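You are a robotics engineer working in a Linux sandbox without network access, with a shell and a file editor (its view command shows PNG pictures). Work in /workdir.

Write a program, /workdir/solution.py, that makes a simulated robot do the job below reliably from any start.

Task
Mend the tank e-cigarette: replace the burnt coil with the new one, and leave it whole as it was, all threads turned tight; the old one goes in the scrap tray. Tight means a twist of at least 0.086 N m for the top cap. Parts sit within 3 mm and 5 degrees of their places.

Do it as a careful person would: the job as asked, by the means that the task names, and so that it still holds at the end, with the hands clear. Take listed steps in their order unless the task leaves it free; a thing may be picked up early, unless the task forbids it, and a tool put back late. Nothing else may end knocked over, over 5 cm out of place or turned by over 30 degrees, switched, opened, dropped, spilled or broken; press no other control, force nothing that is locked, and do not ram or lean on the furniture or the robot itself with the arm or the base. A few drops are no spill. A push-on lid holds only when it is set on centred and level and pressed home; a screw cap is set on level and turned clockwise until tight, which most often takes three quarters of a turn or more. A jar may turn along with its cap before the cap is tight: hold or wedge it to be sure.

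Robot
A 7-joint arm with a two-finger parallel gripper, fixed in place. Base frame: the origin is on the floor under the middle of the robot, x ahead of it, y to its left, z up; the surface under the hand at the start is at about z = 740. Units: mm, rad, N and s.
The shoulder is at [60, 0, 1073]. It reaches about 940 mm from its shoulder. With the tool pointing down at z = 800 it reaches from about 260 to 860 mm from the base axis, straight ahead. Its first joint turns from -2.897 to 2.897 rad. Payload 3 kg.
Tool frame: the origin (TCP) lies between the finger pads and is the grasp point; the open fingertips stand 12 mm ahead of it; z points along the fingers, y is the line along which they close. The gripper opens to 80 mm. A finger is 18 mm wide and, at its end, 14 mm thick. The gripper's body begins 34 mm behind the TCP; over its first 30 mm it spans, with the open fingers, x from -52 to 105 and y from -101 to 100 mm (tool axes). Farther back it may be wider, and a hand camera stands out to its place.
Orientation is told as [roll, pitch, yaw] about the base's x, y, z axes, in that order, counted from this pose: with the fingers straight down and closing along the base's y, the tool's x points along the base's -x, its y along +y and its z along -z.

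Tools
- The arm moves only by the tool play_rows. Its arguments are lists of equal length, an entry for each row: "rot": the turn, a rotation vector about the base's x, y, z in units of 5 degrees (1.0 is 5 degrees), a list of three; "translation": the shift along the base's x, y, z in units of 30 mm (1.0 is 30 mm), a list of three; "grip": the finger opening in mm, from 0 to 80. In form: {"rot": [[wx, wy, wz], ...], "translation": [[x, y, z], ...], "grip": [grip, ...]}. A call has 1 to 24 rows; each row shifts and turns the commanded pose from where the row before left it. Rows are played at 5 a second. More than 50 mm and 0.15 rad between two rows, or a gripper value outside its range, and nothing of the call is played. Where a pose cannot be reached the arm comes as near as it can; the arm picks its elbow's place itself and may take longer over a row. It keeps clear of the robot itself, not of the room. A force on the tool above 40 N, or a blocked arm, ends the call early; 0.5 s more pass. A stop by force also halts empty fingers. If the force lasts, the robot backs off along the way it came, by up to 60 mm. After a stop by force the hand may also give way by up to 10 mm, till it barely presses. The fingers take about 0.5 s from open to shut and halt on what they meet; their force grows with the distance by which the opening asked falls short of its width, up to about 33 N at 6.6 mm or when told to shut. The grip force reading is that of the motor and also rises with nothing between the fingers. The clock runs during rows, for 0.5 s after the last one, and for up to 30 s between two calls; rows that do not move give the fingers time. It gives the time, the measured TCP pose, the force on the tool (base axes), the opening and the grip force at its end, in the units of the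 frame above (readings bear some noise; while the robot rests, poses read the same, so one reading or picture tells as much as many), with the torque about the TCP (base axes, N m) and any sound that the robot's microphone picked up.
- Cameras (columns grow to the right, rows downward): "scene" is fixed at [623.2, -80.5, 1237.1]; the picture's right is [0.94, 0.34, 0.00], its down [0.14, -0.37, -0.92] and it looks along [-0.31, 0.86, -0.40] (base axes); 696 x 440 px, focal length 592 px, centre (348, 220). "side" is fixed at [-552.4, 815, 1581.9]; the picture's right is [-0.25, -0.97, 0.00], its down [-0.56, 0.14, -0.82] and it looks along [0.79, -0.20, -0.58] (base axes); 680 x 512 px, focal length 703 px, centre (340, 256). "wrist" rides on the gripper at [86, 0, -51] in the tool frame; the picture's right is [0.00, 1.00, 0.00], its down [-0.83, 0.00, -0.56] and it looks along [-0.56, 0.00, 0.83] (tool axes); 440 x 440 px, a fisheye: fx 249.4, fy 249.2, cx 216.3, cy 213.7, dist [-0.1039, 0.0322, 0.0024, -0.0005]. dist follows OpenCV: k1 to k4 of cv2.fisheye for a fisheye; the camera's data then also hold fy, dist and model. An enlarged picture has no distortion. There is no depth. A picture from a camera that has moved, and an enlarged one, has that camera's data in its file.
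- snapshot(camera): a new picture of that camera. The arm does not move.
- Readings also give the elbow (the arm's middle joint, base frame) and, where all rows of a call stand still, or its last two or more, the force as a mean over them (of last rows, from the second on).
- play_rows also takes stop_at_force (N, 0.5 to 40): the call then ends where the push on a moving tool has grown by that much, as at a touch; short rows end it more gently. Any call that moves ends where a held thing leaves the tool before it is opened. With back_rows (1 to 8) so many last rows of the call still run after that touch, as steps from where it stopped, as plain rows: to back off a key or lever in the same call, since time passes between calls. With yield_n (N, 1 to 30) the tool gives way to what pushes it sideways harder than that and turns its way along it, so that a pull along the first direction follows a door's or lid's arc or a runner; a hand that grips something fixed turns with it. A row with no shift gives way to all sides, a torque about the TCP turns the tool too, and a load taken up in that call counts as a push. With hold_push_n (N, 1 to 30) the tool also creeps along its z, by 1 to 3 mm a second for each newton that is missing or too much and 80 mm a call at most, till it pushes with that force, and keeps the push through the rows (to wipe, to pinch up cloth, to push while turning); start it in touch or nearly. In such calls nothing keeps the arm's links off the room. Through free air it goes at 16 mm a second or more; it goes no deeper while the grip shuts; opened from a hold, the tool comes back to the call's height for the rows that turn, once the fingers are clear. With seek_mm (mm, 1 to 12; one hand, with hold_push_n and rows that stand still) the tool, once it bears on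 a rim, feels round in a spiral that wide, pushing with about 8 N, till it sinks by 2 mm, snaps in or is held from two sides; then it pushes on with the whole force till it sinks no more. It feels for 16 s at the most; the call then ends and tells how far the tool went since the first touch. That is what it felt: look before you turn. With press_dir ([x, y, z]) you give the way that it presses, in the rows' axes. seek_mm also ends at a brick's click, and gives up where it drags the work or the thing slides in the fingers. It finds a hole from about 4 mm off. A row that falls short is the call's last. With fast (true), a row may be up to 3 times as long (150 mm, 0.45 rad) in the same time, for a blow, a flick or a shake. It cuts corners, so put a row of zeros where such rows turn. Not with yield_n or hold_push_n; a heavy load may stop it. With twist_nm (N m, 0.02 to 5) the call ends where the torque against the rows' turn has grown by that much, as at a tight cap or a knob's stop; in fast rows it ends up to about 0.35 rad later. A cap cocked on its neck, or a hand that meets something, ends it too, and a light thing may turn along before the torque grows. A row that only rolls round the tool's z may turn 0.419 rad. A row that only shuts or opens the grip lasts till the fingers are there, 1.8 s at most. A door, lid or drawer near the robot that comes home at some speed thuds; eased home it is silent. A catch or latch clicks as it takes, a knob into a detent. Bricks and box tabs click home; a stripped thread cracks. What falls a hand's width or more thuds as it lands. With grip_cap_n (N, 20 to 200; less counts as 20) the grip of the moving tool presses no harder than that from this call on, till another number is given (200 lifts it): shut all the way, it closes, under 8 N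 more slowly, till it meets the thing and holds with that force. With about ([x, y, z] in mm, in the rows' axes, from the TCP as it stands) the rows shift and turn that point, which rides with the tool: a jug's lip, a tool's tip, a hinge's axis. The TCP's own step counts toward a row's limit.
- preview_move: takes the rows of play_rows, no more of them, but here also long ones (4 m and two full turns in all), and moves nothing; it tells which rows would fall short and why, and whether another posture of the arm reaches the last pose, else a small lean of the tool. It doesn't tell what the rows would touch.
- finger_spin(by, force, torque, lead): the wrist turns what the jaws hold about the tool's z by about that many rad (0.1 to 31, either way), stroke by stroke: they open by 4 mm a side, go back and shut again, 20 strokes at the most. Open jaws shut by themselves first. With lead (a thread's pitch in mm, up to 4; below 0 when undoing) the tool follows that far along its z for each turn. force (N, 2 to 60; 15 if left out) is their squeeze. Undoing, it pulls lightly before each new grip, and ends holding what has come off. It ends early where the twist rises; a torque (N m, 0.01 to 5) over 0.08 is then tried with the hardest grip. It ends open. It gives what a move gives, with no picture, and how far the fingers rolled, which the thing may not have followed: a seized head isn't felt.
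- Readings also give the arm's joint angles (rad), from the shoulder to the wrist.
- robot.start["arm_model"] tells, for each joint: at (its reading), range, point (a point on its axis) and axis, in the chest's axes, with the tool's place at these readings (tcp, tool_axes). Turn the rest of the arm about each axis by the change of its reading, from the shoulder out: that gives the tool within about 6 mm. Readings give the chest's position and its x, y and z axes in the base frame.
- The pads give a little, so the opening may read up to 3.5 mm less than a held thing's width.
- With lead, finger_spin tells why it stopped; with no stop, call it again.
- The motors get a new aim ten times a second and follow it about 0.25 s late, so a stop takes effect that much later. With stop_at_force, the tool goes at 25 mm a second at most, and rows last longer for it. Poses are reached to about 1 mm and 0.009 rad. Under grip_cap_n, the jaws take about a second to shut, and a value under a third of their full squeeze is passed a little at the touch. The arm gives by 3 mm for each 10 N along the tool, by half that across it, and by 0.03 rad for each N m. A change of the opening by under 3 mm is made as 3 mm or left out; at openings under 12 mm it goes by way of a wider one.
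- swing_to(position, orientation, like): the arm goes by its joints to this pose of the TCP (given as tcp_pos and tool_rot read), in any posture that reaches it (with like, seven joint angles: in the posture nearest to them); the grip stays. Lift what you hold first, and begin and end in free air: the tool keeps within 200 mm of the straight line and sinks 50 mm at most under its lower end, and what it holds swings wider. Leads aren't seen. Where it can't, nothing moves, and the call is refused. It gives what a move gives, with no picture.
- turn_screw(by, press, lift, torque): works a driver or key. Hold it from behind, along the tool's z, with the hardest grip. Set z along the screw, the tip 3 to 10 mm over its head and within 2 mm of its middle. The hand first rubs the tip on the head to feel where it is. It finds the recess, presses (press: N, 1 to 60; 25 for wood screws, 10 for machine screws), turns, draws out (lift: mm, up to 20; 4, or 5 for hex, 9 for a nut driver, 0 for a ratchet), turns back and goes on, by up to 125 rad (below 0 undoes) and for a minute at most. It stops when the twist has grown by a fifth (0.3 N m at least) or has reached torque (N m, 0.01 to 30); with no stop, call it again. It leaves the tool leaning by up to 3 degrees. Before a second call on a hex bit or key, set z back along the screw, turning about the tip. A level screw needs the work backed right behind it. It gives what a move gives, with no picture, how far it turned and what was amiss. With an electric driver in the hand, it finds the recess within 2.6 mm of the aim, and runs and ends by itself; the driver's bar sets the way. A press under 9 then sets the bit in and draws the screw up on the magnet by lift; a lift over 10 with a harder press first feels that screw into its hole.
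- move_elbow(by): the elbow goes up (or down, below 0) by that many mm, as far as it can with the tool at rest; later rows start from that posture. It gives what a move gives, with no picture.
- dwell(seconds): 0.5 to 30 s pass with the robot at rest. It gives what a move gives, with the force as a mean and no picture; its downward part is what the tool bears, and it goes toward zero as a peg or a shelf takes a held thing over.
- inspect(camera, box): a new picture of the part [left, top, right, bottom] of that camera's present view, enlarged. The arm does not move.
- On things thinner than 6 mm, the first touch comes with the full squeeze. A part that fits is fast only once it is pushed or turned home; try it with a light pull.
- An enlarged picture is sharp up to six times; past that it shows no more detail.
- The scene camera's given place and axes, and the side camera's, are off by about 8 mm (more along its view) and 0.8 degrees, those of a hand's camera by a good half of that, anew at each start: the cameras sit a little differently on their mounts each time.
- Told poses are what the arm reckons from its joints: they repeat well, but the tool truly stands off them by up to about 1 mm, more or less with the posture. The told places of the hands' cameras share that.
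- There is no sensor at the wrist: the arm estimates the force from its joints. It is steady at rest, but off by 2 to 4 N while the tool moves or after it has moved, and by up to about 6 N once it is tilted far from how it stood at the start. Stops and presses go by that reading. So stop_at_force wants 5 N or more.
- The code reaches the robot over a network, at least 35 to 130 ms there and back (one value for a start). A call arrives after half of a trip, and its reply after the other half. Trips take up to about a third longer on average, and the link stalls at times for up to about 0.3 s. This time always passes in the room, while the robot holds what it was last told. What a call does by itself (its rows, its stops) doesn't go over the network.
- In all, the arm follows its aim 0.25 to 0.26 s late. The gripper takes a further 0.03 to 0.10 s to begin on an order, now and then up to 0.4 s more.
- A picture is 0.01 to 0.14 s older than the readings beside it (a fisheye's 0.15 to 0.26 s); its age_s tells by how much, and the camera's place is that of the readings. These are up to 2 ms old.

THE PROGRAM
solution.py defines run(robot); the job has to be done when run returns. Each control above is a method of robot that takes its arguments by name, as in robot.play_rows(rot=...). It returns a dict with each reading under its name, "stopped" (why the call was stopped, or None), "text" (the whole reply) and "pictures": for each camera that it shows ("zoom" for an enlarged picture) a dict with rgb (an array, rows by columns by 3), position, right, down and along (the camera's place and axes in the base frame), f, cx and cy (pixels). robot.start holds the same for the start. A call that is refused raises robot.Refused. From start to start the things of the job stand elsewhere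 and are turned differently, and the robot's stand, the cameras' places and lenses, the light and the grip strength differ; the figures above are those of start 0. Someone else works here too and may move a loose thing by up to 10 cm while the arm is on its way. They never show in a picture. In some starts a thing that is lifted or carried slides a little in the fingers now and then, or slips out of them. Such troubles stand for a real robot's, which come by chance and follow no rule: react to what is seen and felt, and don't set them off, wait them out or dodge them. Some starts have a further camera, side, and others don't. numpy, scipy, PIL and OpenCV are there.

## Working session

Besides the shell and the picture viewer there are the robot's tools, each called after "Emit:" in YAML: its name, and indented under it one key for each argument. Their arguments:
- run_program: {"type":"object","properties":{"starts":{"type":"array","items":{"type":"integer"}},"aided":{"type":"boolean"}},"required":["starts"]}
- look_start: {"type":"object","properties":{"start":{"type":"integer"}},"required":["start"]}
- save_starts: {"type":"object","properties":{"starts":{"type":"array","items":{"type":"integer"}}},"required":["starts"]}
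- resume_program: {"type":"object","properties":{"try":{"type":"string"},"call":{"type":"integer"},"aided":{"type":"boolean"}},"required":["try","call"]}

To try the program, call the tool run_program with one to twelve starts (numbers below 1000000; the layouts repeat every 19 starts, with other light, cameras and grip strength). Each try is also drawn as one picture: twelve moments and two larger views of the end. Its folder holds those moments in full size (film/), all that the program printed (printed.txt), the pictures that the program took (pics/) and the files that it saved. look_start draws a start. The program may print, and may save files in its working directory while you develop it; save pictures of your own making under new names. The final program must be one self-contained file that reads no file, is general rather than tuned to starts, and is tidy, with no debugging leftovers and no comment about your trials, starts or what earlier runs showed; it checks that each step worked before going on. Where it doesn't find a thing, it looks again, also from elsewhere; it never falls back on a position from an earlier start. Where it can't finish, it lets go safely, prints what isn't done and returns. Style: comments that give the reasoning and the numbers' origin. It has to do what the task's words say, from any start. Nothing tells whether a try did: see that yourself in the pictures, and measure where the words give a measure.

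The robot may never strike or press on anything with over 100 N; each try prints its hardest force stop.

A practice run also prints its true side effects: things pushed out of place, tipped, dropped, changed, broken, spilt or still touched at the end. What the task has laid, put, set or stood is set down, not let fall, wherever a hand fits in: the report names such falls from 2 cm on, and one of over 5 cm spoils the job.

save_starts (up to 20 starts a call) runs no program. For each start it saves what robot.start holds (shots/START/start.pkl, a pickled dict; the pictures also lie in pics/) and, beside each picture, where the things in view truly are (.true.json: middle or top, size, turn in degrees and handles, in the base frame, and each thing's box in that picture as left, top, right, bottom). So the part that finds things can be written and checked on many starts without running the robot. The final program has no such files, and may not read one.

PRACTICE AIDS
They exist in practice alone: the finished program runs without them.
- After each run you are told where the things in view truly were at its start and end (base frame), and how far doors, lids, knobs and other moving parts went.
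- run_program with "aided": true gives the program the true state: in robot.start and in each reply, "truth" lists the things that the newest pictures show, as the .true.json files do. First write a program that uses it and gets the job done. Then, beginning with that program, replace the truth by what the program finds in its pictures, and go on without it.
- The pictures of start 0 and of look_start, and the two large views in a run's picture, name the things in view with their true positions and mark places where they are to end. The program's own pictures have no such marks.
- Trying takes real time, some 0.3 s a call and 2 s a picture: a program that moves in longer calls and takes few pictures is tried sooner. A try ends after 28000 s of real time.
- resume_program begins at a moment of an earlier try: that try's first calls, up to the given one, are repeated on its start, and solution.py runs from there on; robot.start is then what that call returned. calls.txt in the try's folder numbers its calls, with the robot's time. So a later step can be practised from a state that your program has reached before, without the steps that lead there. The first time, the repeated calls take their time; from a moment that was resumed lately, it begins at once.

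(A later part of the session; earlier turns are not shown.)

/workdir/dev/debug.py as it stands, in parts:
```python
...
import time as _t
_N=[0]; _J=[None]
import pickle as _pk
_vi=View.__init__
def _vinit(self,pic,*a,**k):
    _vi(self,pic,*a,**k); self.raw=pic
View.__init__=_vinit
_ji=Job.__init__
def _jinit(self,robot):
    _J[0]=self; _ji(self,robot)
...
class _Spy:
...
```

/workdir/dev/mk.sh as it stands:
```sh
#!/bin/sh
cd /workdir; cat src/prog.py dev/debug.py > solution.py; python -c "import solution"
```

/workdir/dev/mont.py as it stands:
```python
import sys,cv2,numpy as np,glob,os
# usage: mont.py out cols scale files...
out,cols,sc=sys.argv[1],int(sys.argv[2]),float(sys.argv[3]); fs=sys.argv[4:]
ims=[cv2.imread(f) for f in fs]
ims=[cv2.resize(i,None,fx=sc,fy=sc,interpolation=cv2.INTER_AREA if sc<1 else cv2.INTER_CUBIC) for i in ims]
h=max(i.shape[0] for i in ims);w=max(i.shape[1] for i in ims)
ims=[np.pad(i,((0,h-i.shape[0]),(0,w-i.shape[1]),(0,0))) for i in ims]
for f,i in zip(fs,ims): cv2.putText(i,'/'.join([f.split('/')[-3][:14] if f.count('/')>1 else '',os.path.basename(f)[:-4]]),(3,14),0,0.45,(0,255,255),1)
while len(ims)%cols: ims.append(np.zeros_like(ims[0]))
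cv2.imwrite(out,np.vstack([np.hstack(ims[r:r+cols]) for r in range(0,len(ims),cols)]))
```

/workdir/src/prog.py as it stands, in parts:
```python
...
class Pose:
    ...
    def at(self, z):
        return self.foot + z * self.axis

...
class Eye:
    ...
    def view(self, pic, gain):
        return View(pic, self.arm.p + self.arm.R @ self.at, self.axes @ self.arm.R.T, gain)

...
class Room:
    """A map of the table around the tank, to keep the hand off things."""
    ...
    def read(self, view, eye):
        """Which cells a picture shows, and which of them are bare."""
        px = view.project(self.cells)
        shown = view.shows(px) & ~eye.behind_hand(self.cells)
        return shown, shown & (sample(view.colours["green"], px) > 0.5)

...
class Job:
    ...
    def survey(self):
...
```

Emit:
run_program:
  starts: [1,2,3,4]
  aided: true

```text
start 1: the program ran to its end; ended at 110 s after 99 calls; force stops 0; side effects: none; picture: runs/023_start1/film.png
truly, at the start (base frame, mm): tank glass middle [389.0, 530.0, 846.0], turned -45.0 degrees; new coil middle [460.0, 517.0, 747.0], turned -146.0 degrees; top cap middle [389.0, 530.0, 855.0], turned -45.0 degrees; mouthpiece middle [389.0, 530.0, 877.0], turned -45.0 degrees; scrap tray top [315.0, 464.0, 744.0], turned -97.0 degrees
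truly, at the end (base frame, mm): tank glass middle [389.0, 530.0, 846.0], turned -45.0 degrees; new coil middle [460.0, 517.0, 747.0], turned -146.0 degrees; top cap middle [389.0, 530.0, 855.0], turned -45.0 degrees; mouthpiece middle [389.0, 530.0, 877.0], turned -45.0 degrees; scrap tray top [315.0, 464.0, 744.0], turned -97.0 degrees; coil block middle [502.0, 403.0, 748.0], turned -45.0 degrees; tank leaflet middle [628.0, 597.0, 873.0], turned -30.0 degrees
 (2.6 px/mm, 1.3s)
   fit038 new coil   n=38 reach=11 foot [ 596.74 1038.07  747.57] axis [-0.311  0.949 -0.05 ] edges 0.11 colour 0.00  (1.6 px/mm, 1.3s)
 76 t=86 play_r n=10  p=[444.6, 288.1, 1060.2] q7=-0.16 o=80.1 F=[0.6, 1.0, -1.4] 
   fit039 new coil   n=38 reach=11 foot [346.84 502.25 747.6 ] axis [ 0.191  0.98  -0.055] edges 0.30 colour 0.00  (2.3 px/mm, 1.3s)
   fit040 new coil   n=38 reach=11 foot [324.24 515.27 751.61] axis [-0.989  0.135 -0.058] edges 0.28 colour 0.00  (1.9 px/mm, 1.3s)
   fit041 new coil   n=38 reach=11 foot [326.43 433.97 747.93] axis [ 0.99  -0.11  -0.092] edges 0.26 colour 0.00  (2.7 px/mm, 1.4s)
   fit042 new coil   n=38 reach=11 foot [404.28 494.16 747.6 ] axis [-0.651  0.757 -0.052] edges 0.25 colour 0.00  (2.6 px/mm, 1.3s)
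 83 t=93 play_r n=6  p=[470.8, 470.0, 1059.5] q7=0.40 o=80.1 F=[-1.3, -0.4, -1.6] 
   fit043 new coil   n=38 reach=11 foot [340.39 411.83 764.63] axis [-0.008  0.018 -1.   ] edges 0.36 colour 0.05  (2.5 px/mm, 1.4s)
   fit044 new coil   n=38 reach=11 foot [340.71 499.37 751.56] axis [ 0.974  0.218 -0.053] edges 0.25 colour 0.00  (2.6 px/mm, 1.3s)
   fit045 new coil   n=38 reach=11 foot [293.51 409.55 751.51] axis [ 0.116  0.992 -0.049] edges 0.28 colour 0.00  (2.3 px/mm, 1.5s)
   fit046 new coil   n=38 reach=11 foot [344.38 444.68 751.56] axis [ 0.984  0.168 -0.058] edges 0.26 colour 0.00  (2.5 px/mm, 1.4s)
 90 t=101 play_r n=8  p=[627.1, 261.2, 1060.9] q7=-0.05 o=80.1 F=[-1.4, -1.4, -2.0] 
   fit047 new coil   n=38 reach=11 foot [344.01 510.76 751.63] axis [-0.986  0.158 -0.056] edges 0.54 colour 0.00  (0.8 px/mm, 1.3s)
   fit048 new coil   n=38 reach=11 foot [296.11 502.49 751.62] axis [-0.325  0.944 -0.057] edges 0.33 colour 0.00  (0.9 px/mm, 1.3s)
   fit049 new coil   n=38 reach=11 foot [1158.02  473.4   747.46] axis [ 0.862 -0.504 -0.057] edges 0.11 colour 0.00  (1.5 px/mm, 1.4s)
   fit050 new coil   n=38 reach=11 foot [416.6  512.87 760.65] axis [ 0.005  0.001 -1.   ] edges 0.28 colour 0.00  (1.5 px/mm, 1.3s)
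Stopped: the new coil is nowhere in sight. Not done: find the e-cigarette, the tray and the new coil; unscrew the top cap; lift off the glass; put the burnt coil in the tray; push in the new coil; set the glass on; screw the top cap tight.
 97 t=108 play_r n=3  p=[627.0, 261.7, 1061.0] q7=-0.05 o=80.1 F=[-1.3, -1.4, -1.9] 
 98 t=109 play_r n=3  p=[626.4, 261.4, 1105.6] q7=-0.07 o=80.1 F=[-0.2, -1.5, -2.2] 
 99 t=110 play_r n=2  p=[626.4, 261.4, 1105.5] q7=-0.07 o=80.1 F=[-0.1, -1.5, -2.3]

start 2: the program ran to its end; ended at 385 s after 181 calls; force stops 0; side effects: none; picture: runs/023_start2/film.png
truly, at the start (base frame, mm): tank glass middle [460.0, 530.0, 846.0], turned -45.0 degrees; new coil middle [454.0, 426.0, 747.0], turned 154.0 degrees; top cap middle [460.0, 530.0, 855.0], turned -45.0 degrees; mouthpiece middle [460.0, 530.0, 877.0], turned -45.0 degrees; scrap tray top [304.0, 686.0, 744.0], turned -45.0 degrees; returned e-cigarette middle [453.0, 537.0, 793.0], turned -45.0 degrees; scrap tray middle [304.0, 686.0, 751.0], turned -45.0 degrees; coil block middle [573.0, 403.0, 748.0], turned -45.0 degrees
truly, at the end (base frame, mm): tank glass middle [460.0, 531.0, 846.0], turned 154.0 degrees; new coil middle [460.0, 530.0, 845.0], turned -70.0 degrees; top cap middle [460.0, 530.0, 855.0], turned 119.0 degrees; mouthpiece middle [460.0, 530.0, 877.0], turned 119.0 degrees; burnt coil middle [304.0, 687.0, 754.0], turned -26.0 degrees; scrap tray top [304.0, 686.0, 744.0], turned -45.0 degrees; returned e-cigarette middle [453.0, 537.0, 793.0], turned -44.0 degrees; coil block middle [573.0, 403.0, 748.0], turned -45.0 degrees; scrap tray middle [304.0, 686.0, 751.0], turned -45.0 degrees; tank leaflet middle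 [721.0, 726.0, 873.0], turned -44.0 degrees
 foot [359.37 537.95 739.34] axis [ 0.004 -0.007  1.   ] edges 0.87 colour 0.96  (5.1 px/mm, 0.1s)
160 t=289 play_r n=2  p=[360.0, 537.5, 813.6] q7=0.55 o=41.9 F=[-1.2, -0.6, 1.5] 
161 t=291 play_r n=8 {'stop_at_force': 9} p=[359.4, 537.0, 773.6] q7=0.57 o=41.9 F=[-0.1, -1.0, 1.0] 
   fit042 top cap    n=1 reach=4 foot [359.15 537.53 738.81] axis [ 0.004 -0.006  1.   ] edges 0.84 colour 0.96  (5.0 px/mm, 0.1s)
163 t=293 play_r n=3 {'grip_cap_n': 33} p=[359.5, 537.1, 773.9] q7=0.57 o=24.9 F=[0.1, -0.6, 0.5] 
164 t=294 play_r n=2  p=[359.5, 537.3, 785.6] q7=0.56 o=24.9 F=[0.0, -0.3, 0.1] 
   fit043 top cap    n=3 reach=4 foot [359.72 537.69 750.63] axis [ 0.005 -0.005  1.   ] edges 0.83 colour 0.99  (4.8 px/mm, 0.2s)
      held [-0.35  0.1  34.98] [-0.003 -0.005 -1.   ] True
166 t=297 play_r n=11  p=[458.6, 529.5, 923.1] q7=0.13 o=24.9 F=[-1.7, -2.2, 0.4] 
167 t=298 play_r n=2  p=[458.4, 529.4, 921.8] q7=0.12 o=24.9 F=[-1.5, -1.5, 0.4] 
   fit044 glass      n=1 reach=5 foot [458.34 530.28 834.53] axis [ 0.007 -0.008  1.   ] edges 0.85 colour 0.98  (8.4 px/mm, 0.1s)
169 t=299 play_r n=2  p=[457.7, 530.7, 896.7] q7=0.13 o=24.9 F=[-0.4, -0.9, 1.1] 
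   fit045 top cap    n=3 reach=4 foot [457.98 531.15 861.72] axis [ 0.002 -0.003  1.   ] edges 0.84 colour 1.00  (4.8 px/mm, 0.2s)
      held [-0.38  0.12 34.98] [-0.003 -0.005 -1.   ] True
171 t=300 play_r n=2  p=[457.6, 529.6, 896.7] q7=0.13 o=24.9 F=[-0.4, -1.3, 0.9] 
172 t=301 play_r n=2  p=[458.5, 529.6, 896.4] q7=0.13 o=24.9 F=[-0.2, -1.1, 1.0] 
173 t=307 play_r n=23 {'stop_at_force': 7} p=[459.1, 529.6, 873.6] q7=0.14 o=24.9 F=[1.3, -1.3, 1.6] 
174 t=375 finger n=0 {'by': 20, 'force': 25, 'torque': 0.17, 'lead': 0.85} p=[459.5, 529.6, 872.0] q7=-0.44 o=39.4 F=[-0.2, -3.0, 1.5] fingers rolled: 15.795 strokes: 8 stopped: the twist at the wrist rose to the torque asked for
175 t=376 play_r n=3  p=[459.4, 529.6, 872.0] q7=-0.44 o=44.4 F=[-0.2, -3.0, 1.5] 
176 t=378 play_r n=3  p=[459.4, 529.6, 872.0] q7=-0.44 o=44.4 F=[-0.2, -2.9, 1.5] 
177 t=380 play_r n=9  p=[458.4, 529.7, 922.3] q7=0.06 o=44.4 F=[-0.3, 1.1, 1.7] 
   fit046 top cap    n=4 reach=5 foot [459.   531.2  837.02] axis [ 0.005 -0.006  1.   ] edges 0.83 colour 1.00  (5.9 px/mm, 0.3s)
Done: screw the top cap tight
179 t=382 play_r n=3  p=[458.3, 529.7, 922.3] q7=0.06 o=58.3 F=[-0.3, 1.1, 1.7] 
180 t=383 play_r n=3  p=[458.3, 529.7, 967.8] q7=0.05 o=58.3 F=[-0.6, -0.2, 1.3] 
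181 t=384 play_r n=4  p=[458.2, 529.3, 1039.7] q7=0.04 o=58.3 F=[0.6, 0.0, 0.0]

start 3: the program ran to its end; ended at 378 s after 181 calls; force stops 0; side effects: none; picture: runs/023_start3/film.png
truly, at the start (base frame, mm): tank glass middle [460.0, 601.0, 846.0], turned -45.0 degrees; new coil middle [364.0, 612.0, 747.0], turned 73.0 degrees; top cap middle [460.0, 601.0, 855.0], turned -45.0 degrees; mouthpiece middle [460.0, 601.0, 877.0], turned -45.0 degrees; scrap tray top [304.0, 757.0, 744.0], turned -45.0 degrees
truly, at the end (base frame, mm): tank glass middle [460.0, 601.0, 846.0], turned 3.0 degrees; new coil middle [460.0, 601.0, 846.0], turned -21.0 degrees; top cap middle [460.0, 601.0, 855.0], turned 115.0 degrees; mouthpiece middle [460.0, 601.0, 877.0], turned 115.0 degrees; burnt coil middle [304.0, 757.0, 754.0], turned -29.0 degrees; scrap tray top [304.0, 757.0, 744.0], turned -45.0 degrees; returned e-cigarette middle [453.0, 608.0, 793.0], turned -44.0 degrees; coil block middle [573.0, 474.0, 748.0], turned -45.0 degrees; tank leaflet middle [671.0, 774.0, 873.0], turned -55.0 degrees; scrap tray middle [304.0, 757.0, 751.0], turned -45.0 degrees
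.75 738.67] axis [ 0.008 -0.002  1.   ] edges 0.82 colour 0.99  (5.1 px/mm, 0.1s)
160 t=279 play_r n=2  p=[550.7, 561.4, 813.0] q7=-1.00 o=41.2 F=[0.6, -0.4, -1.3] 
161 t=282 play_r n=9 {'stop_at_force': 9} p=[550.7, 561.4, 773.4] q7=-1.00 o=41.2 F=[0.3, -1.4, -0.6] 
   fit043 top cap    n=1 reach=4 foot [550.91 561.78 738.12] axis [ 0.008 -0.001  1.   ] edges 0.82 colour 0.89  (4.9 px/mm, 0.1s)
163 t=283 play_r n=2  p=[551.1, 561.8, 771.4] q7=-0.99 o=41.2 F=[-1.1, -1.1, -0.7] 
164 t=284 play_r n=3 {'grip_cap_n': 33} p=[551.2, 561.8, 771.5] q7=-0.99 o=25.3 F=[-1.0, -1.2, -0.7] 
165 t=285 play_r n=2  p=[551.0, 562.1, 783.4] q7=-0.99 o=25.3 F=[0.1, -0.4, -1.5] 
   fit044 top cap    n=3 reach=4 foot [550.82 561.62 750.13] axis [0.012 0.007 1.   ] edges 0.79 colour 0.94  (4.6 px/mm, 0.2s)
      held [ 0.35  0.24 33.27] [-0.001 -0.01  -1.   ] True
167 t=289 play_r n=15  p=[460.2, 601.0, 921.0] q7=0.10 o=25.3 F=[-0.8, -0.9, -1.3] 
168 t=290 play_r n=2  p=[460.1, 601.0, 921.1] q7=0.10 o=25.3 F=[-0.7, -0.9, -1.2] 
   fit045 glass      n=1 reach=5 foot [458.8  600.05 834.29] axis [0.009 0.006 1.   ] edges 0.70 colour 0.90  (8.5 px/mm, 0.1s)
170 t=292 play_r n=2  p=[458.3, 599.8, 894.6] q7=0.10 o=25.3 F=[-1.8, -1.3, -1.0] 
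   fit046 top cap    n=3 reach=4 foot [457.89 599.68 861.37] axis [ 0.008 -0.007  1.   ] edges 0.80 colour 1.00  (4.6 px/mm, 0.2s)
      held [ 0.39  0.24 33.23] [-0.001 -0.01  -1.   ] True
172 t=293 play_r n=2  p=[459.6, 600.5, 894.4] q7=0.10 o=25.3 F=[-1.3, -1.8, -0.9] 
173 t=298 play_r n=23 {'stop_at_force': 7} p=[460.1, 600.3, 871.4] q7=0.11 o=25.3 F=[0.1, -1.0, -2.5] 
174 t=369 finger n=0 {'by': 20, 'force': 25, 'torque': 0.17, 'lead': 0.85} p=[459.5, 601.2, 869.7] q7=-0.35 o=39.3 F=[-0.2, -0.6, -0.9] fingers rolled: 15.603 strokes: 8 stopped: the twist at the wrist rose to the torque asked for
175 t=370 play_r n=3  p=[459.5, 601.2, 869.8] q7=-0.35 o=44.3 F=[-0.2, -0.6, -0.9] 
176 t=371 play_r n=3  p=[459.5, 601.2, 869.7] q7=-0.35 o=44.3 F=[-0.2, -0.5, -0.9] 
177 t=374 play_r n=9  p=[459.4, 601.1, 922.9] q7=0.11 o=44.3 F=[-0.6, -1.1, -0.6] 
   fit047 top cap    n=4 reach=5 foot [459.24 601.82 836.59] axis [ 0.005 -0.006  1.   ] edges 0.83 colour 0.95  (5.9 px/mm, 0.3s)
Done: screw the top cap tight
179 t=375 play_r n=3  p=[459.4, 601.1, 922.8] q7=0.11 o=58.3 F=[-0.5, -1.1, -0.6] 
180 t=376 play_r n=3  p=[459.5, 600.3, 967.8] q7=0.11 o=58.3 F=[0.0, -1.6, -1.2] 
181 t=378 play_r n=4  p=[459.5, 600.2, 1039.9] q7=0.09 o=58.3 F=[0.5, -0.6, -1.3]

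start 4: the program ran to its end; ended at 385 s after 176 calls; force stops 0; side effects: none; picture: runs/023_start4/film.png
truly, at the start (base frame, mm): tank glass middle [600.0, 150.0, 846.0], turned -90.0 degrees; new coil middle [644.0, 32.0, 747.0], turned 43.0 degrees; top cap middle [600.0, 150.0, 855.0], turned -90.0 degrees; mouthpiece middle [600.0, 150.0, 877.0], turned -90.0 degrees; scrap tray top [600.0, 370.0, 744.0], turned -90.0 degrees; coil block middle [590.0, -20.0, 748.0], turned -90.0 degrees
truly, at the end (base frame, mm): tank glass middle [600.0, 150.0, 846.0], turned -90.0 degrees; new coil middle [600.0, 150.0, 845.0], turned -110.0 degrees; top cap middle [600.0, 150.0, 855.0], turned 61.0 degrees; mouthpiece middle [600.0, 150.0, 877.0], turned 61.0 degrees; burnt coil middle [600.0, 371.0, 754.0], turned -74.0 degrees; scrap tray top [600.0, 370.0, 744.0], turned -90.0 degrees; returned e-cigarette middle [600.0, 159.0, 793.0], turned -90.0 degrees; coil block middle [590.0, -20.0, 748.0], turned -90.0 degrees; scrap tray middle [600.0, 370.0, 751.0], turned -90.0 degrees; tank leaflet middle [915.0, 276.0, 873.0], turned -97.0 degrees
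004 -0.007  1.   ] edges 0.76 colour 0.95  (4.8 px/mm, 2.8s)
155 t=287 play_r n=6  p=[502.8, 126.2, 813.1] q7=0.05 o=41.1 F=[0.6, 0.9, -0.2] 
   fit040 top cap    n=1 reach=10 foot [502.83 124.93 739.2 ] axis [ 0.004 -0.006  1.   ] edges 0.84 colour 0.94  (5.1 px/mm, 0.1s)
157 t=289 play_r n=2  p=[502.6, 124.5, 813.1] q7=0.05 o=41.1 F=[1.2, 1.8, -0.5] 
158 t=291 play_r n=8 {'stop_at_force': 9} p=[503.5, 124.7, 773.3] q7=0.08 o=41.1 F=[0.0, 0.6, 0.2] 
   fit041 top cap    n=1 reach=4 foot [503.09 124.64 738.93] axis [ 0.004 -0.005  1.   ] edges 0.81 colour 0.93  (5.0 px/mm, 0.1s)
160 t=293 play_r n=3 {'grip_cap_n': 33} p=[503.5, 124.6, 773.4] q7=0.08 o=25.0 F=[0.1, 0.4, -0.1] 
161 t=294 play_r n=2  p=[503.1, 124.2, 785.6] q7=0.07 o=25.0 F=[1.0, 1.2, 0.2] 
   fit042 top cap    n=3 reach=4 foot [502.67 124.22 750.88] axis [ 0.007 -0.006  1.   ] edges 0.82 colour 0.92  (4.8 px/mm, 0.1s)
      held [ 0.34  0.21 34.72] [-0.003 -0.01  -1.   ] True
163 t=297 play_r n=11  p=[600.7, 150.5, 922.5] q7=0.03 o=25.0 F=[-0.3, 1.5, 0.8] 
164 t=298 play_r n=2  p=[600.0, 151.2, 922.6] q7=0.03 o=25.0 F=[-0.3, 1.4, 0.7] 
   fit043 glass      n=1 reach=5 foot [598.94 150.17 834.31] axis [ 0.005 -0.008  1.   ] edges 0.85 colour 0.90  (8.5 px/mm, 0.1s)
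166 t=299 play_r n=2  p=[598.9, 149.8, 896.0] q7=0.04 o=25.0 F=[1.8, 0.4, 0.3] 
   fit044 top cap    n=3 reach=4 foot [598.69 150.05 861.29] axis [ 0.001 -0.012  1.   ] edges 0.81 colour 1.00  (4.8 px/mm, 0.2s)
      held [ 0.28  0.23 34.71] [-0.001 -0.01  -1.   ] True
168 t=305 play_r n=23 {'stop_at_force': 7} p=[599.3, 149.7, 873.1] q7=0.04 o=25.0 F=[0.0, 0.9, 1.0] 
169 t=375 finger n=0 {'by': 20, 'force': 25, 'torque': 0.17, 'lead': 0.85} p=[599.4, 149.2, 871.1] q7=-0.65 o=39.0 F=[0.3, 0.1, 0.4] fingers rolled: 15.987 strokes: 8 stopped: the twist at the wrist rose to the torque asked for
170 t=376 play_r n=3  p=[599.4, 149.2, 871.0] q7=-0.65 o=43.9 F=[0.1, 0.0, 0.3] 
171 t=378 play_r n=3  p=[599.4, 149.2, 871.1] q7=-0.65 o=43.9 F=[0.3, 0.1, 0.3] 
172 t=380 play_r n=9  p=[599.3, 150.8, 922.3] q7=-0.06 o=43.9 F=[0.3, -0.1, 0.7] 
   fit045 top cap    n=4 reach=5 foot [599.78 150.18 836.9 ] axis [ 0.004 -0.006  1.   ] edges 0.84 colour 1.00  (6.0 px/mm, 0.3s)
Done: screw the top cap tight
174 t=382 play_r n=3  p=[599.3, 150.8, 922.4] q7=-0.06 o=58.0 F=[0.4, -0.1, 0.7] 
175 t=383 play_r n=3  p=[600.1, 151.2, 968.1] q7=-0.04 o=58.0 F=[1.0, 0.7, -0.3] 
176 t=385 play_r n=4  p=[599.6, 150.8, 1039.4] q7=-0.01 o=58.0 F=[0.0, 1.1, -0.7]
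```

```bash
cd /workdir; python - <<'E'
d=open('dev/debug.py').read()
d=d.replace("print(","_log(")
d=d.replace("_N=[0]; _J=[None]\n","""_N=[0]; _J=[None]
import builtins as _b
def _log(*a):
    with open('log.txt','a') as f: _b.print(*a,file=f)
def print(*a):
    _log(*a)
    if not str(a[0]).startswith('Done'): _b.print(*a)
""")
open('dev/debug.py','w').write(d)
E
dev/mk.sh; cut -c1-170 runs/023_start1/printed.txt | head -28; cp runs/023_start1/map.png /tmp/map.png; python dev/mont.py /tmp/m.png 4 0.7 runs/023_start1/pics/0{08,10,12}_wrist.png runs/023_start1/map.png $(ls runs/023_start1/pics/*zoom.png | sed -n '3p;8p;13p;4p')
```

```text
  1 t=3 play_r n=10  p=[308.1, 423.0, 1059.9] q7=-0.08 o=80.1 F=[-0.1, -0.1, -2.2] 
  3 t=4 play_r n=3  p=[308.0, 422.8, 1059.9] q7=-0.08 o=44.0 F=[0.2, -0.6, -2.3] 
   fit001 fingers    n=13 reach=8 foot [ 305.48  422.95 1063.22] axis [ 0.003 -0.002 -1.   ] edges 0.99 colour 1.00  (2.9 px/mm, 0.2s)
      camera [ 84.87  -2.21 -47.66] [ 0.01 -0.02 -0.09] True
   fit002 top cap    n=1 reach=28 foot [386.14 530.99 837.76] axis [ 0.003 -0.001  1.   ] edges 0.76 colour 1.00  (3.8 px/mm, 0.1s)
  6 t=6 play_r n=2  p=[329.3, 437.2, 1060.3] q7=-0.05 o=44.0 F=[-0.6, -0.2, -2.1] 
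  8 t=8 play_r n=6  p=[285.3, 616.6, 1058.8] q7=0.36 o=44.0 F=[0.5, 0.3, -1.6] 
 10 t=10 play_r n=8  p=[507.7, 479.9, 1060.6] q7=-0.08 o=44.0 F=[-0.4, -0.2, -2.3] 
 12 t=12 play_r n=3  p=[507.3, 480.2, 1060.7] q7=-0.08 o=80.1 F=[-0.3, -0.2, -2.3] 
 13 t=13 play_r n=6  p=[329.1, 436.7, 1060.4] q7=-0.05 o=80.1 F=[1.7, 0.4, -0.5] 
   fit003 new coil   n=38 reach=11 foot [686.86 476.37 747.62] axis [ 0.874 -0.482 -0.055] edges 0.26 colour 0.00  (2.0 px/mm, 1.3s)
   fit004 new coil   n=38 reach=11 foot [379.19 504.58 747.7 ] axis [-0.998  0.023 -0.062] edges 0.24 colour 0.00  (3.6 px/mm, 1.3s)
   fit005 new coil   n=38 reach=11 foot [390.86 527.17 747.63] axis [ 0.706 -0.706 -0.051] edges 0.36 colour 0.00  (3.5 px/mm, 1.2s)
   fit006 new coil   n=38 reach=11 foot [366.55 430.45 751.74] axis [-0.988  0.137 -0.072] edges 0.24 colour 0.00  (3.4 px/mm, 1.3s)
 20 t=21 play_r n=6  p=[284.6, 617.1, 1059.7] q7=0.36 o=80.1 F=[0.1, -1.7, -2.1] 
   fit007 new coil   n=38 reach=11 foot [344.46 497.21 751.56] axis [ 0.054  0.997 -0.05 ] edges 0.27 colour 0.00  (2.7 px/mm, 1.2s)
   fit008 new coil   n=38 reach=11 foot [346.11 408.12 751.63] axis [-0.481  0.875 -0.053] edges 0.28 colour 0.00  (2.0 px/mm, 1.4s)
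   fit009 new coil   n=38 reach=11 foot [ 468.7  1148.53  760.53] axis [-0.002 -0.    -1.   ] edges 0.18 colour 0.00  (1.6 px/mm, 1.3s)
   fit010 new coil   n=38 reach=11 foot [294.71 465.85 751.78] axis [-0.99   0.122 -0.076] edges 0.32 colour 0.00  (2.3 px/mm, 1.3s)
 27 t=29 play_r n=8  p=[508.2, 478.8, 1059.5] q7=-0.07 o=80.1 F=[-0.1, 0.0, -1.6] 
   fit011 new coil   n=38 reach=11 foot [644.55 490.68 747.62] axis [ 0.933 -0.354 -0.056] edges 0.19 colour 0.00  (3.2 px/mm, 1.3s)
   fit012 new coil   n=38 reach=11 foot [681.73 470.14 747.6 ] axis [ 0.858 -0.511 -0.056] edges 0.22 colour 0.00  (2.9 px/mm, 1.3s)
   fit013 new coil   n=38 reach=11 foot [411.94 563.84 747.6 ] axis [-0.873 -0.484 -0.06 ] edges 0.27 colour 0.00  (2.9 px/mm, 1.3s)
   fit014 new coil   n=38 reach=11 foot [-166.6  1102.22  740.  ] axis [0. 0. 1.] edges 0.00 colour 0.00  (1.3 px/mm, 1.7s)
 34 t=38 play_r n=11  p=[207.6, 241.0, 1060.0] q7=-0.35 o=80.1 F=[1.0, -1.2, 0.2] 
   fit015 new coil   n=38 reach=11 foot [492.65 403.37 739.95] axis [0.005 0.003 1.   ] edges 0.28 colour 0.00  (2.3 px/mm, 1.3s)
   fit016 new coil   n=38 reach=11 foot [474.25 712.59 747.51] axis [-0.891  0.451 -0.055] edges 0.45 colour 0.00  (1.7 px/mm, 1.4s)
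   fit017 new coil   n=38 reach=11 foot [369.06 502.59 739.95] axis [-0.007 -0.007  1.   ] edges 0.30 colour 0.00  (2.6 px/mm, 1.4s)
```

View /tmp/m.png

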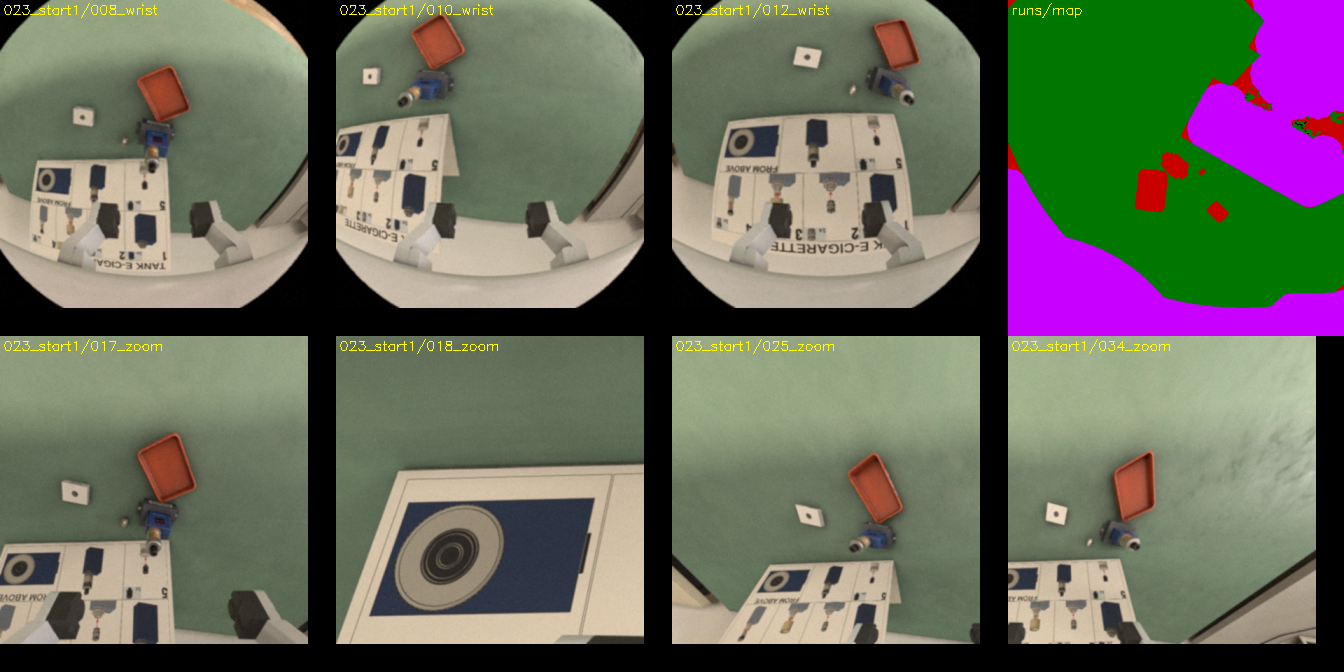

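```bash
cd /workdir; cat src/prog.py dev/debug.py > solution.py; cat >> solution.py <<'E'

def run(robot):
    np.set_printoptions(suppress=True)
    spy=_Spy(robot); job=Job(spy); out=[]
    _a=Room.add
    def add(self,view,eye):
        _a(self,view,eye); a=job.arm
        out.append(dict(png=cv2.imencode('.png',view.raw['rgb'])[1],pic={k:v for k,v in view.raw.items() if k!='rgb'},eye=view.eye,axes=view.axes,gain=view.gain,p=a.p,R=a.R,opening=a.opening,base=self.base,at=eye.at,cam=eye.axes,truth=dict(spy.truth)))
    Room.add=add
    job.find=lambda part: None
    job.survey()
    _pk.dump(out,open('over.pkl','wb'))
    print(job.room.base.round(1),job.tray,job.eye.at.round(1))
E
```

```text
(no output)
```

Emit:
run_program:
  starts: [1,5,6,7,8,9,10,11,12,13,14,15]
  aided: true

```text
start 1: the program ran to its end; ended at 10 s after 11 calls; force stops 0; side effects: none; picture: runs/024_start1/film.png
truly, at the start (base frame, mm): tank glass middle [389.0, 530.0, 846.0], turned -45.0 degrees; new coil middle [460.0, 517.0, 747.0], turned -146.0 degrees; top cap middle [389.0, 530.0, 855.0], turned -45.0 degrees; mouthpiece middle [389.0, 530.0, 877.0], turned -45.0 degrees; scrap tray top [315.0, 464.0, 744.0], turned -97.0 degrees
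truly, at the end (base frame, mm): tank glass middle [389.0, 530.0, 846.0], turned -45.0 degrees; new coil middle [460.0, 517.0, 747.0], turned -146.0 degrees; top cap middle [389.0, 530.0, 855.0], turned -45.0 degrees; mouthpiece middle [389.0, 530.0, 877.0], turned -45.0 degrees; scrap tray top [315.0, 464.0, 744.0], turned -97.0 degrees; tank leaflet middle [628.0, 597.0, 873.0], turned -30.0 degrees; returned e-cigarette middle [383.0, 537.0, 793.0], turned -45.0 degrees; coil block middle [502.0, 403.0, 748.0], turned -45.0 degrees; scrap tray middle [315.0, 464.0, 751.0], turned -97.0 degrees
[386.  530.6 825.3] [312.53482056 463.58001709 744.        ] [ 84.9  -2.2 -47.7]

start 5: the program ran to its end; ended at 11 s after 11 calls; force stops 0; side effects: none; picture: runs/024_start5/film.png
truly, at the start (base frame, mm): tank glass middle [600.0, 100.0, 846.0], turned -90.0 degrees; new coil middle [625.0, -17.0, 747.0], turned 51.0 degrees; top cap middle [600.0, 100.0, 855.0], turned -90.0 degrees; mouthpiece middle [600.0, 100.0, 877.0], turned -90.0 degrees; scrap tray top [686.0, 149.0, 744.0], turned -86.0 degrees
truly, at the end (base frame, mm): tank glass middle [600.0, 100.0, 846.0], turned -90.0 degrees; new coil middle [625.0, -17.0, 747.0], turned 51.0 degrees; top cap middle [600.0, 100.0, 855.0], turned -90.0 degrees; mouthpiece middle [600.0, 100.0, 877.0], turned -90.0 degrees; scrap tray top [686.0, 149.0, 744.0], turned -86.0 degrees; returned e-cigarette middle [600.0, 109.0, 793.0], turned -90.0 degrees; coil block middle [590.0, -70.0, 748.0], turned -90.0 degrees; scrap tray middle [686.0, 149.0, 751.0], turned -86.0 degrees; tank leaflet middle [884.0, 137.0, 873.0], turned -87.0 degrees
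[596.2 101.3 825.3] [681.49023438 148.74963379 744.        ] [ 83.6   1.6 -49. ]

start 6: the program ran to its end; ended at 11 s after 11 calls; force stops 0; side effects: none; picture: runs/024_start6/film.png
truly, at the start (base frame, mm): tank glass middle [354.0, 636.0, 846.0], turned -45.0 degrees; new coil middle [377.0, 453.0, 747.0], turned -31.0 degrees; top cap middle [354.0, 636.0, 855.0], turned -45.0 degrees; mouthpiece middle [354.0, 636.0, 877.0], turned -45.0 degrees; scrap tray top [198.0, 792.0, 744.0], turned -45.0 degrees; returned e-cigarette middle [347.0, 643.0, 793.0], turned -45.0 degrees
truly, at the end (base frame, mm): tank glass middle [354.0, 636.0, 846.0], turned -45.0 degrees; new coil middle [377.0, 453.0, 747.0], turned -31.0 degrees; top cap middle [354.0, 636.0, 855.0], turned -45.0 degrees; mouthpiece middle [354.0, 636.0, 877.0], turned -45.0 degrees; scrap tray top [198.0, 792.0, 744.0], turned -45.0 degrees; returned e-cigarette middle [347.0, 643.0, 793.0], turned -45.0 degrees; tank leaflet middle [599.0, 786.0, 873.0], turned -33.0 degrees; coil block middle [467.0, 509.0, 748.0], turned -45.0 degrees
[351.9 634.9 825.3] [199.35818481 790.79943848 744.        ] [ 84.8  -0.4 -48.1]

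start 7: the program crashed; ended at 85 s after 85 calls; force stops 0; side effects: none; picture: runs/024_start7/film.png
truly, at the start (base frame, mm): tank glass middle [354.0, 566.0, 846.0], turned -45.0 degrees; new coil middle [393.0, 628.0, 747.0], turned 132.0 degrees; top cap middle [354.0, 566.0, 855.0], turned -45.0 degrees; mouthpiece middle [354.0, 566.0, 877.0], turned -45.0 degrees; scrap tray top [198.0, 721.0, 744.0], turned -45.0 degrees
truly, at the end (base frame, mm): tank glass middle [354.0, 566.0, 846.0], turned -45.0 degrees; new coil middle [393.0, 628.0, 747.0], turned 132.0 degrees; top cap middle [354.0, 566.0, 855.0], turned -45.0 degrees; mouthpiece middle [354.0, 566.0, 877.0], turned -45.0 degrees; scrap tray top [198.0, 721.0, 744.0], turned -45.0 degrees
Traceback (most recent call last):
  File "solution.py", line 1276, in run
    job.survey()
    ~~~~~~~~~~^^
  File "solution.py", line 818, in survey
    raise Stuck("no e-cigarette in sight")
<run_path>.Stuck: no e-cigarette in sight

start 8: the program ran to its end; ended at 10 s after 11 calls; force stops 0; side effects: none; picture: runs/024_start8/film.png
truly, at the start (base frame, mm): tank glass middle [600.0, 100.0, 846.0], turned -90.0 degrees; new coil middle [507.0, -54.0, 747.0], turned 58.0 degrees; top cap middle [600.0, 100.0, 855.0], turned -90.0 degrees; mouthpiece middle [600.0, 100.0, 877.0], turned -90.0 degrees; scrap tray top [600.0, 320.0, 744.0], turned -90.0 degrees; coil block middle [590.0, -70.0, 748.0], turned -90.0 degrees; returned e-cigarette middle [600.0, 109.0, 793.0], turned -90.0 degrees
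truly, at the end (base frame, mm): tank glass middle [600.0, 100.0, 846.0], turned -90.0 degrees; new coil middle [507.0, -54.0, 747.0], turned 58.0 degrees; top cap middle [600.0, 100.0, 855.0], turned -90.0 degrees; mouthpiece middle [600.0, 100.0, 877.0], turned -90.0 degrees; scrap tray top [600.0, 320.0, 744.0], turned -90.0 degrees; returned e-cigarette middle [600.0, 109.0, 793.0], turned -90.0 degrees; tank leaflet middle [831.0, 54.0, 873.0], turned -107.0 degrees; coil block middle [590.0, -70.0, 748.0], turned -90.0 degrees
[599.6  99.9 825.3] [602.74249268 317.92175293 744.        ] [ 83.9  -1.8 -50.1]

start 9: the program ran to its end; ended at 12 s after 11 calls; force stops 0; side effects: none; picture: runs/024_start9/film.png
truly, at the start (base frame, mm): tank glass middle [566.0, 566.0, 846.0], turned -45.0 degrees; new coil middle [617.0, 511.0, 747.0], turned 103.0 degrees; top cap middle [566.0, 566.0, 855.0], turned -45.0 degrees; mouthpiece middle [566.0, 566.0, 877.0], turned -45.0 degrees; scrap tray top [503.0, 655.0, 744.0], turned 18.0 degrees
truly, at the end (base frame, mm): tank glass middle [566.0, 566.0, 846.0], turned -45.0 degrees; new coil middle [617.0, 511.0, 747.0], turned 103.0 degrees; top cap middle [566.0, 566.0, 855.0], turned -45.0 degrees; mouthpiece middle [566.0, 566.0, 877.0], turned -45.0 degrees; scrap tray top [503.0, 655.0, 744.0], turned 18.0 degrees; returned e-cigarette middle [559.0, 572.0, 793.0], turned -45.0 degrees; coil block middle [679.0, 438.0, 748.0], turned -45.0 degrees; tank leaflet middle [768.0, 717.0, 873.0], turned -38.0 degrees; scrap tray middle [503.0, 655.0, 751.0], turned 18.0 degrees
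[564.2 566.4 825.3] [503.01931763 654.42370605 744.        ] [ 81.6  -0.1 -49.2]

start 10: the program ran to its end; ended at 9 s after 11 calls; force stops 0; side effects: none; picture: runs/024_start10/film.png
truly, at the start (base frame, mm): tank glass middle [600.0, 100.0, 846.0], turned -90.0 degrees; new coil middle [479.0, -54.0, 747.0], turned 172.0 degrees; top cap middle [600.0, 100.0, 855.0], turned -90.0 degrees; mouthpiece middle [600.0, 100.0, 877.0], turned -90.0 degrees; scrap tray top [600.0, 320.0, 744.0], turned -90.0 degrees; returned e-cigarette middle [600.0, 109.0, 793.0], turned -90.0 degrees; coil block middle [590.0, -70.0, 748.0], turned -90.0 degrees
truly, at the end (base frame, mm): tank glass middle [600.0, 100.0, 846.0], turned -90.0 degrees; new coil middle [479.0, -54.0, 747.0], turned 172.0 degrees; top cap middle [600.0, 100.0, 855.0], turned -90.0 degrees; mouthpiece middle [600.0, 100.0, 877.0], turned -90.0 degrees; scrap tray top [600.0, 320.0, 744.0], turned -90.0 degrees; returned e-cigarette middle [600.0, 109.0, 793.0], turned -90.0 degrees; coil block middle [590.0, -70.0, 748.0], turned -90.0 degrees; tank leaflet middle [847.0, 181.0, 873.0], turned -73.0 degrees
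[598.9  97.5 825.3] [600.72851562 309.18927002 744.        ] [ 79.7  -3.6 -47.5]

start 11: the program ran to its end; ended at 10 s after 11 calls; force stops 0; side effects: none; picture: runs/024_start11/film.png
truly, at the start (base frame, mm): tank glass middle [389.0, 530.0, 846.0], turned -45.0 degrees; new coil middle [369.0, 638.0, 747.0], turned 1.0 degrees; top cap middle [389.0, 530.0, 855.0], turned -45.0 degrees; mouthpiece middle [389.0, 530.0, 877.0], turned -45.0 degrees; scrap tray top [233.0, 686.0, 744.0], turned -45.0 degrees
truly, at the end (base frame, mm): tank glass middle [389.0, 530.0, 846.0], turned -45.0 degrees; new coil middle [369.0, 638.0, 747.0], turned 1.0 degrees; top cap middle [389.0, 530.0, 855.0], turned -45.0 degrees; mouthpiece middle [389.0, 530.0, 877.0], turned -45.0 degrees; scrap tray top [233.0, 686.0, 744.0], turned -45.0 degrees; returned e-cigarette middle [383.0, 537.0, 793.0], turned -45.0 degrees; coil block middle [502.0, 403.0, 748.0], turned -45.0 degrees; tank leaflet middle [692.0, 678.0, 873.0], turned -54.0 degrees
[388.4 529.8 825.3] [239.60044861 684.01654053 744.        ] [ 83.6   3.6 -46.2]

start 12: the program ran to its end; ended at 10 s after 11 calls; force stops 0; side effects: none; picture: runs/024_start12/film.png
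truly, at the start (base frame, mm): tank glass middle [424.0, 566.0, 846.0], turned -45.0 degrees; new coil middle [433.0, 397.0, 747.0], turned 98.0 degrees; top cap middle [424.0, 566.0, 855.0], turned -45.0 degrees; mouthpiece middle [424.0, 566.0, 877.0], turned -45.0 degrees; scrap tray top [269.0, 721.0, 744.0], turned -45.0 degrees
truly, at the end (base frame, mm): tank glass middle [424.0, 566.0, 846.0], turned -45.0 degrees; new coil middle [433.0, 397.0, 747.0], turned 98.0 degrees; top cap middle [424.0, 566.0, 855.0], turned -45.0 degrees; mouthpiece middle [424.0, 566.0, 877.0], turned -45.0 degrees; scrap tray top [269.0, 721.0, 744.0], turned -45.0 degrees; returned e-cigarette middle [418.0, 572.0, 793.0], turned -45.0 degrees; coil block middle [537.0, 438.0, 748.0], turned -45.0 degrees; tank leaflet middle [610.0, 844.0, 873.0], turned -45.0 degrees
[424.  564.9 825.3] [272.43487549 717.00622559 744.        ] [ 91.4   0.8 -48.7]

start 13: the program ran to its end; ended at 10 s after 11 calls; force stops 0; side effects: none; picture: runs/024_start13/film.png
truly, at the start (base frame, mm): tank glass middle [389.0, 530.0, 846.0], turned -45.0 degrees; new coil middle [301.0, 535.0, 747.0], turned -45.0 degrees; top cap middle [389.0, 530.0, 855.0], turned -45.0 degrees; mouthpiece middle [389.0, 530.0, 877.0], turned -45.0 degrees; scrap tray top [233.0, 686.0, 744.0], turned -45.0 degrees; returned e-cigarette middle [383.0, 537.0, 793.0], turned -45.0 degrees; coil block middle [502.0, 403.0, 748.0], turned -45.0 degrees
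truly, at the end (base frame, mm): tank glass middle [389.0, 530.0, 846.0], turned -45.0 degrees; new coil middle [301.0, 535.0, 747.0], turned -45.0 degrees; top cap middle [389.0, 530.0, 855.0], turned -45.0 degrees; mouthpiece middle [389.0, 530.0, 877.0], turned -45.0 degrees; scrap tray top [233.0, 686.0, 744.0], turned -45.0 degrees; returned e-cigarette middle [383.0, 537.0, 793.0], turned -45.0 degrees; coil block middle [502.0, 403.0, 748.0], turned -45.0 degrees; tank leaflet middle [617.0, 703.0, 873.0], turned -35.0 degrees
[387.3 530.2 825.3] [234.99473572 682.56072998 744.        ] [ 87.6  -2.5 -47. ]

start 14: the program ran to its end; ended at 11 s after 11 calls; force stops 0; side effects: none; picture: runs/024_start14/film.png
truly, at the start (base frame, mm): tank glass middle [460.0, 601.0, 846.0], turned -45.0 degrees; new coil middle [369.0, 748.0, 747.0], turned 146.0 degrees; top cap middle [460.0, 601.0, 855.0], turned -45.0 degrees; mouthpiece middle [460.0, 601.0, 877.0], turned -45.0 degrees; scrap tray top [372.0, 559.0, 744.0], turned 46.0 degrees
truly, at the end (base frame, mm): tank glass middle [460.0, 601.0, 846.0], turned -45.0 degrees; new coil middle [369.0, 748.0, 747.0], turned 146.0 degrees; top cap middle [460.0, 601.0, 855.0], turned -45.0 degrees; mouthpiece middle [460.0, 601.0, 877.0], turned -45.0 degrees; scrap tray top [372.0, 559.0, 744.0], turned 46.0 degrees; returned e-cigarette middle [453.0, 607.0, 793.0], turned -45.0 degrees; coil block middle [573.0, 474.0, 748.0], turned -45.0 degrees; tank leaflet middle [713.0, 747.0, 873.0], turned -49.0 degrees; scrap tray middle [372.0, 559.0, 751.0], turned 46.0 degrees
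[459.  601.  825.3] [373.48248291 556.77514648 744.        ] [ 91.   -2.5 -54.8]

start 15: the program ran to its end; ended at 10 s after 11 calls; force stops 0; side effects: none; picture: runs/024_start15/film.png
truly, at the start (base frame, mm): tank glass middle [460.0, 460.0, 846.0], turned -45.0 degrees; new coil middle [454.0, 383.0, 747.0], turned 164.0 degrees; top cap middle [460.0, 460.0, 855.0], turned -45.0 degrees; mouthpiece middle [460.0, 460.0, 877.0], turned -45.0 degrees; scrap tray top [304.0, 615.0, 744.0], turned -45.0 degrees; coil block middle [573.0, 332.0, 748.0], turned -45.0 degrees; returned e-cigarette middle [453.0, 466.0, 793.0], turned -45.0 degrees
truly, at the end (base frame, mm): tank glass middle [460.0, 460.0, 846.0], turned -45.0 degrees; new coil middle [454.0, 383.0, 747.0], turned 164.0 degrees; top cap middle [460.0, 460.0, 855.0], turned -45.0 degrees; mouthpiece middle [460.0, 460.0, 877.0], turned -45.0 degrees; scrap tray top [304.0, 615.0, 744.0], turned -45.0 degrees; returned e-cigarette middle [453.0, 466.0, 793.0], turned -45.0 degrees; coil block middle [573.0, 332.0, 748.0], turned -45.0 degrees; tank leaflet middle [570.0, 712.0, 873.0], turned -50.0 degrees
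[459.4 459.3 825.3] [309.91262817 612.4664917  744.        ] [ 90.8  -0.5 -51. ]
```

```bash
cd /workdir; grep -h "fingers" runs/024_start*/log.txt | grep fit001 | cut -c100-170 | tr '\n' ' '; grep "fit0\|camera" runs/024_start7/log.txt | head -8; python dev/mont.py /tmp/m.png 4 0.7 runs/024_start7/fit00{1,2,3}.jpg runs/024_start7/pics/002_wrist.png
```

```text
0.97 colour 1.00  (2.9 px/mm, 0.2s) 0.86 colour 1.00  (3.0 px/mm, 0.2s) 0.99 colour 1.00  (3.0 px/mm, 0.2s) 0.92 colour 1.00  (2.8 px/mm, 0.2s) 0.97 colour 1.00  (2.9 px/mm, 0.2s) 0.98 colour 1.00  (2.6 px/mm, 0.2s) 0.96 colour 0.83  (2.7 px/mm, 0.2s) 0.99 colour 1.00  (2.9 px/mm, 0.2s) 0.96 colour 1.00  (2.9 px/mm, 0.2s) 0.47 colour 0.70  (3.1 px/mm, 0.2s) 0.93 colour 1.00  (2.9 px/mm, 0.2s) 0.97 colour 0.72  (2.9 px/mm, 0.2s)    fit001 fingers    n=13 reach=8 foot [ 268.75  483.16 1066.51] axis [-0.001  0.003 -1.   ] edges 0.47 colour 0.70  (3.1 px/mm, 0.2s)
      camera [ 86.   0. -51.] [0. 0. 0.] False
   fit002 fingers    n=13 reach=8 foot [ 206.65  651.53 1068.39] axis [-0.002  0.001 -1.   ] edges 0.46 colour 0.72  (3.1 px/mm, 0.2s)
      camera [ 86.   0. -51.] [0. 0. 0.] False
   fit003 fingers    n=13 reach=8 foot [ 442.9   546.5  1068.88] axis [-0.001  0.001 -1.   ] edges 0.46 colour 0.71  (3.2 px/mm, 0.2s)
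      camera [ 86.   0. -51.] [0. 0. 0.] False
   fit004 fingers    n=13 reach=8 foot [ 272.62  464.22 1069.22] axis [ 0.007 -0.003 -1.   ] edges 0.53 colour 1.00  (3.2 px/mm, 0.2s)
      camera [ 86.   0. -51.] [0. 0. 0.] False
```

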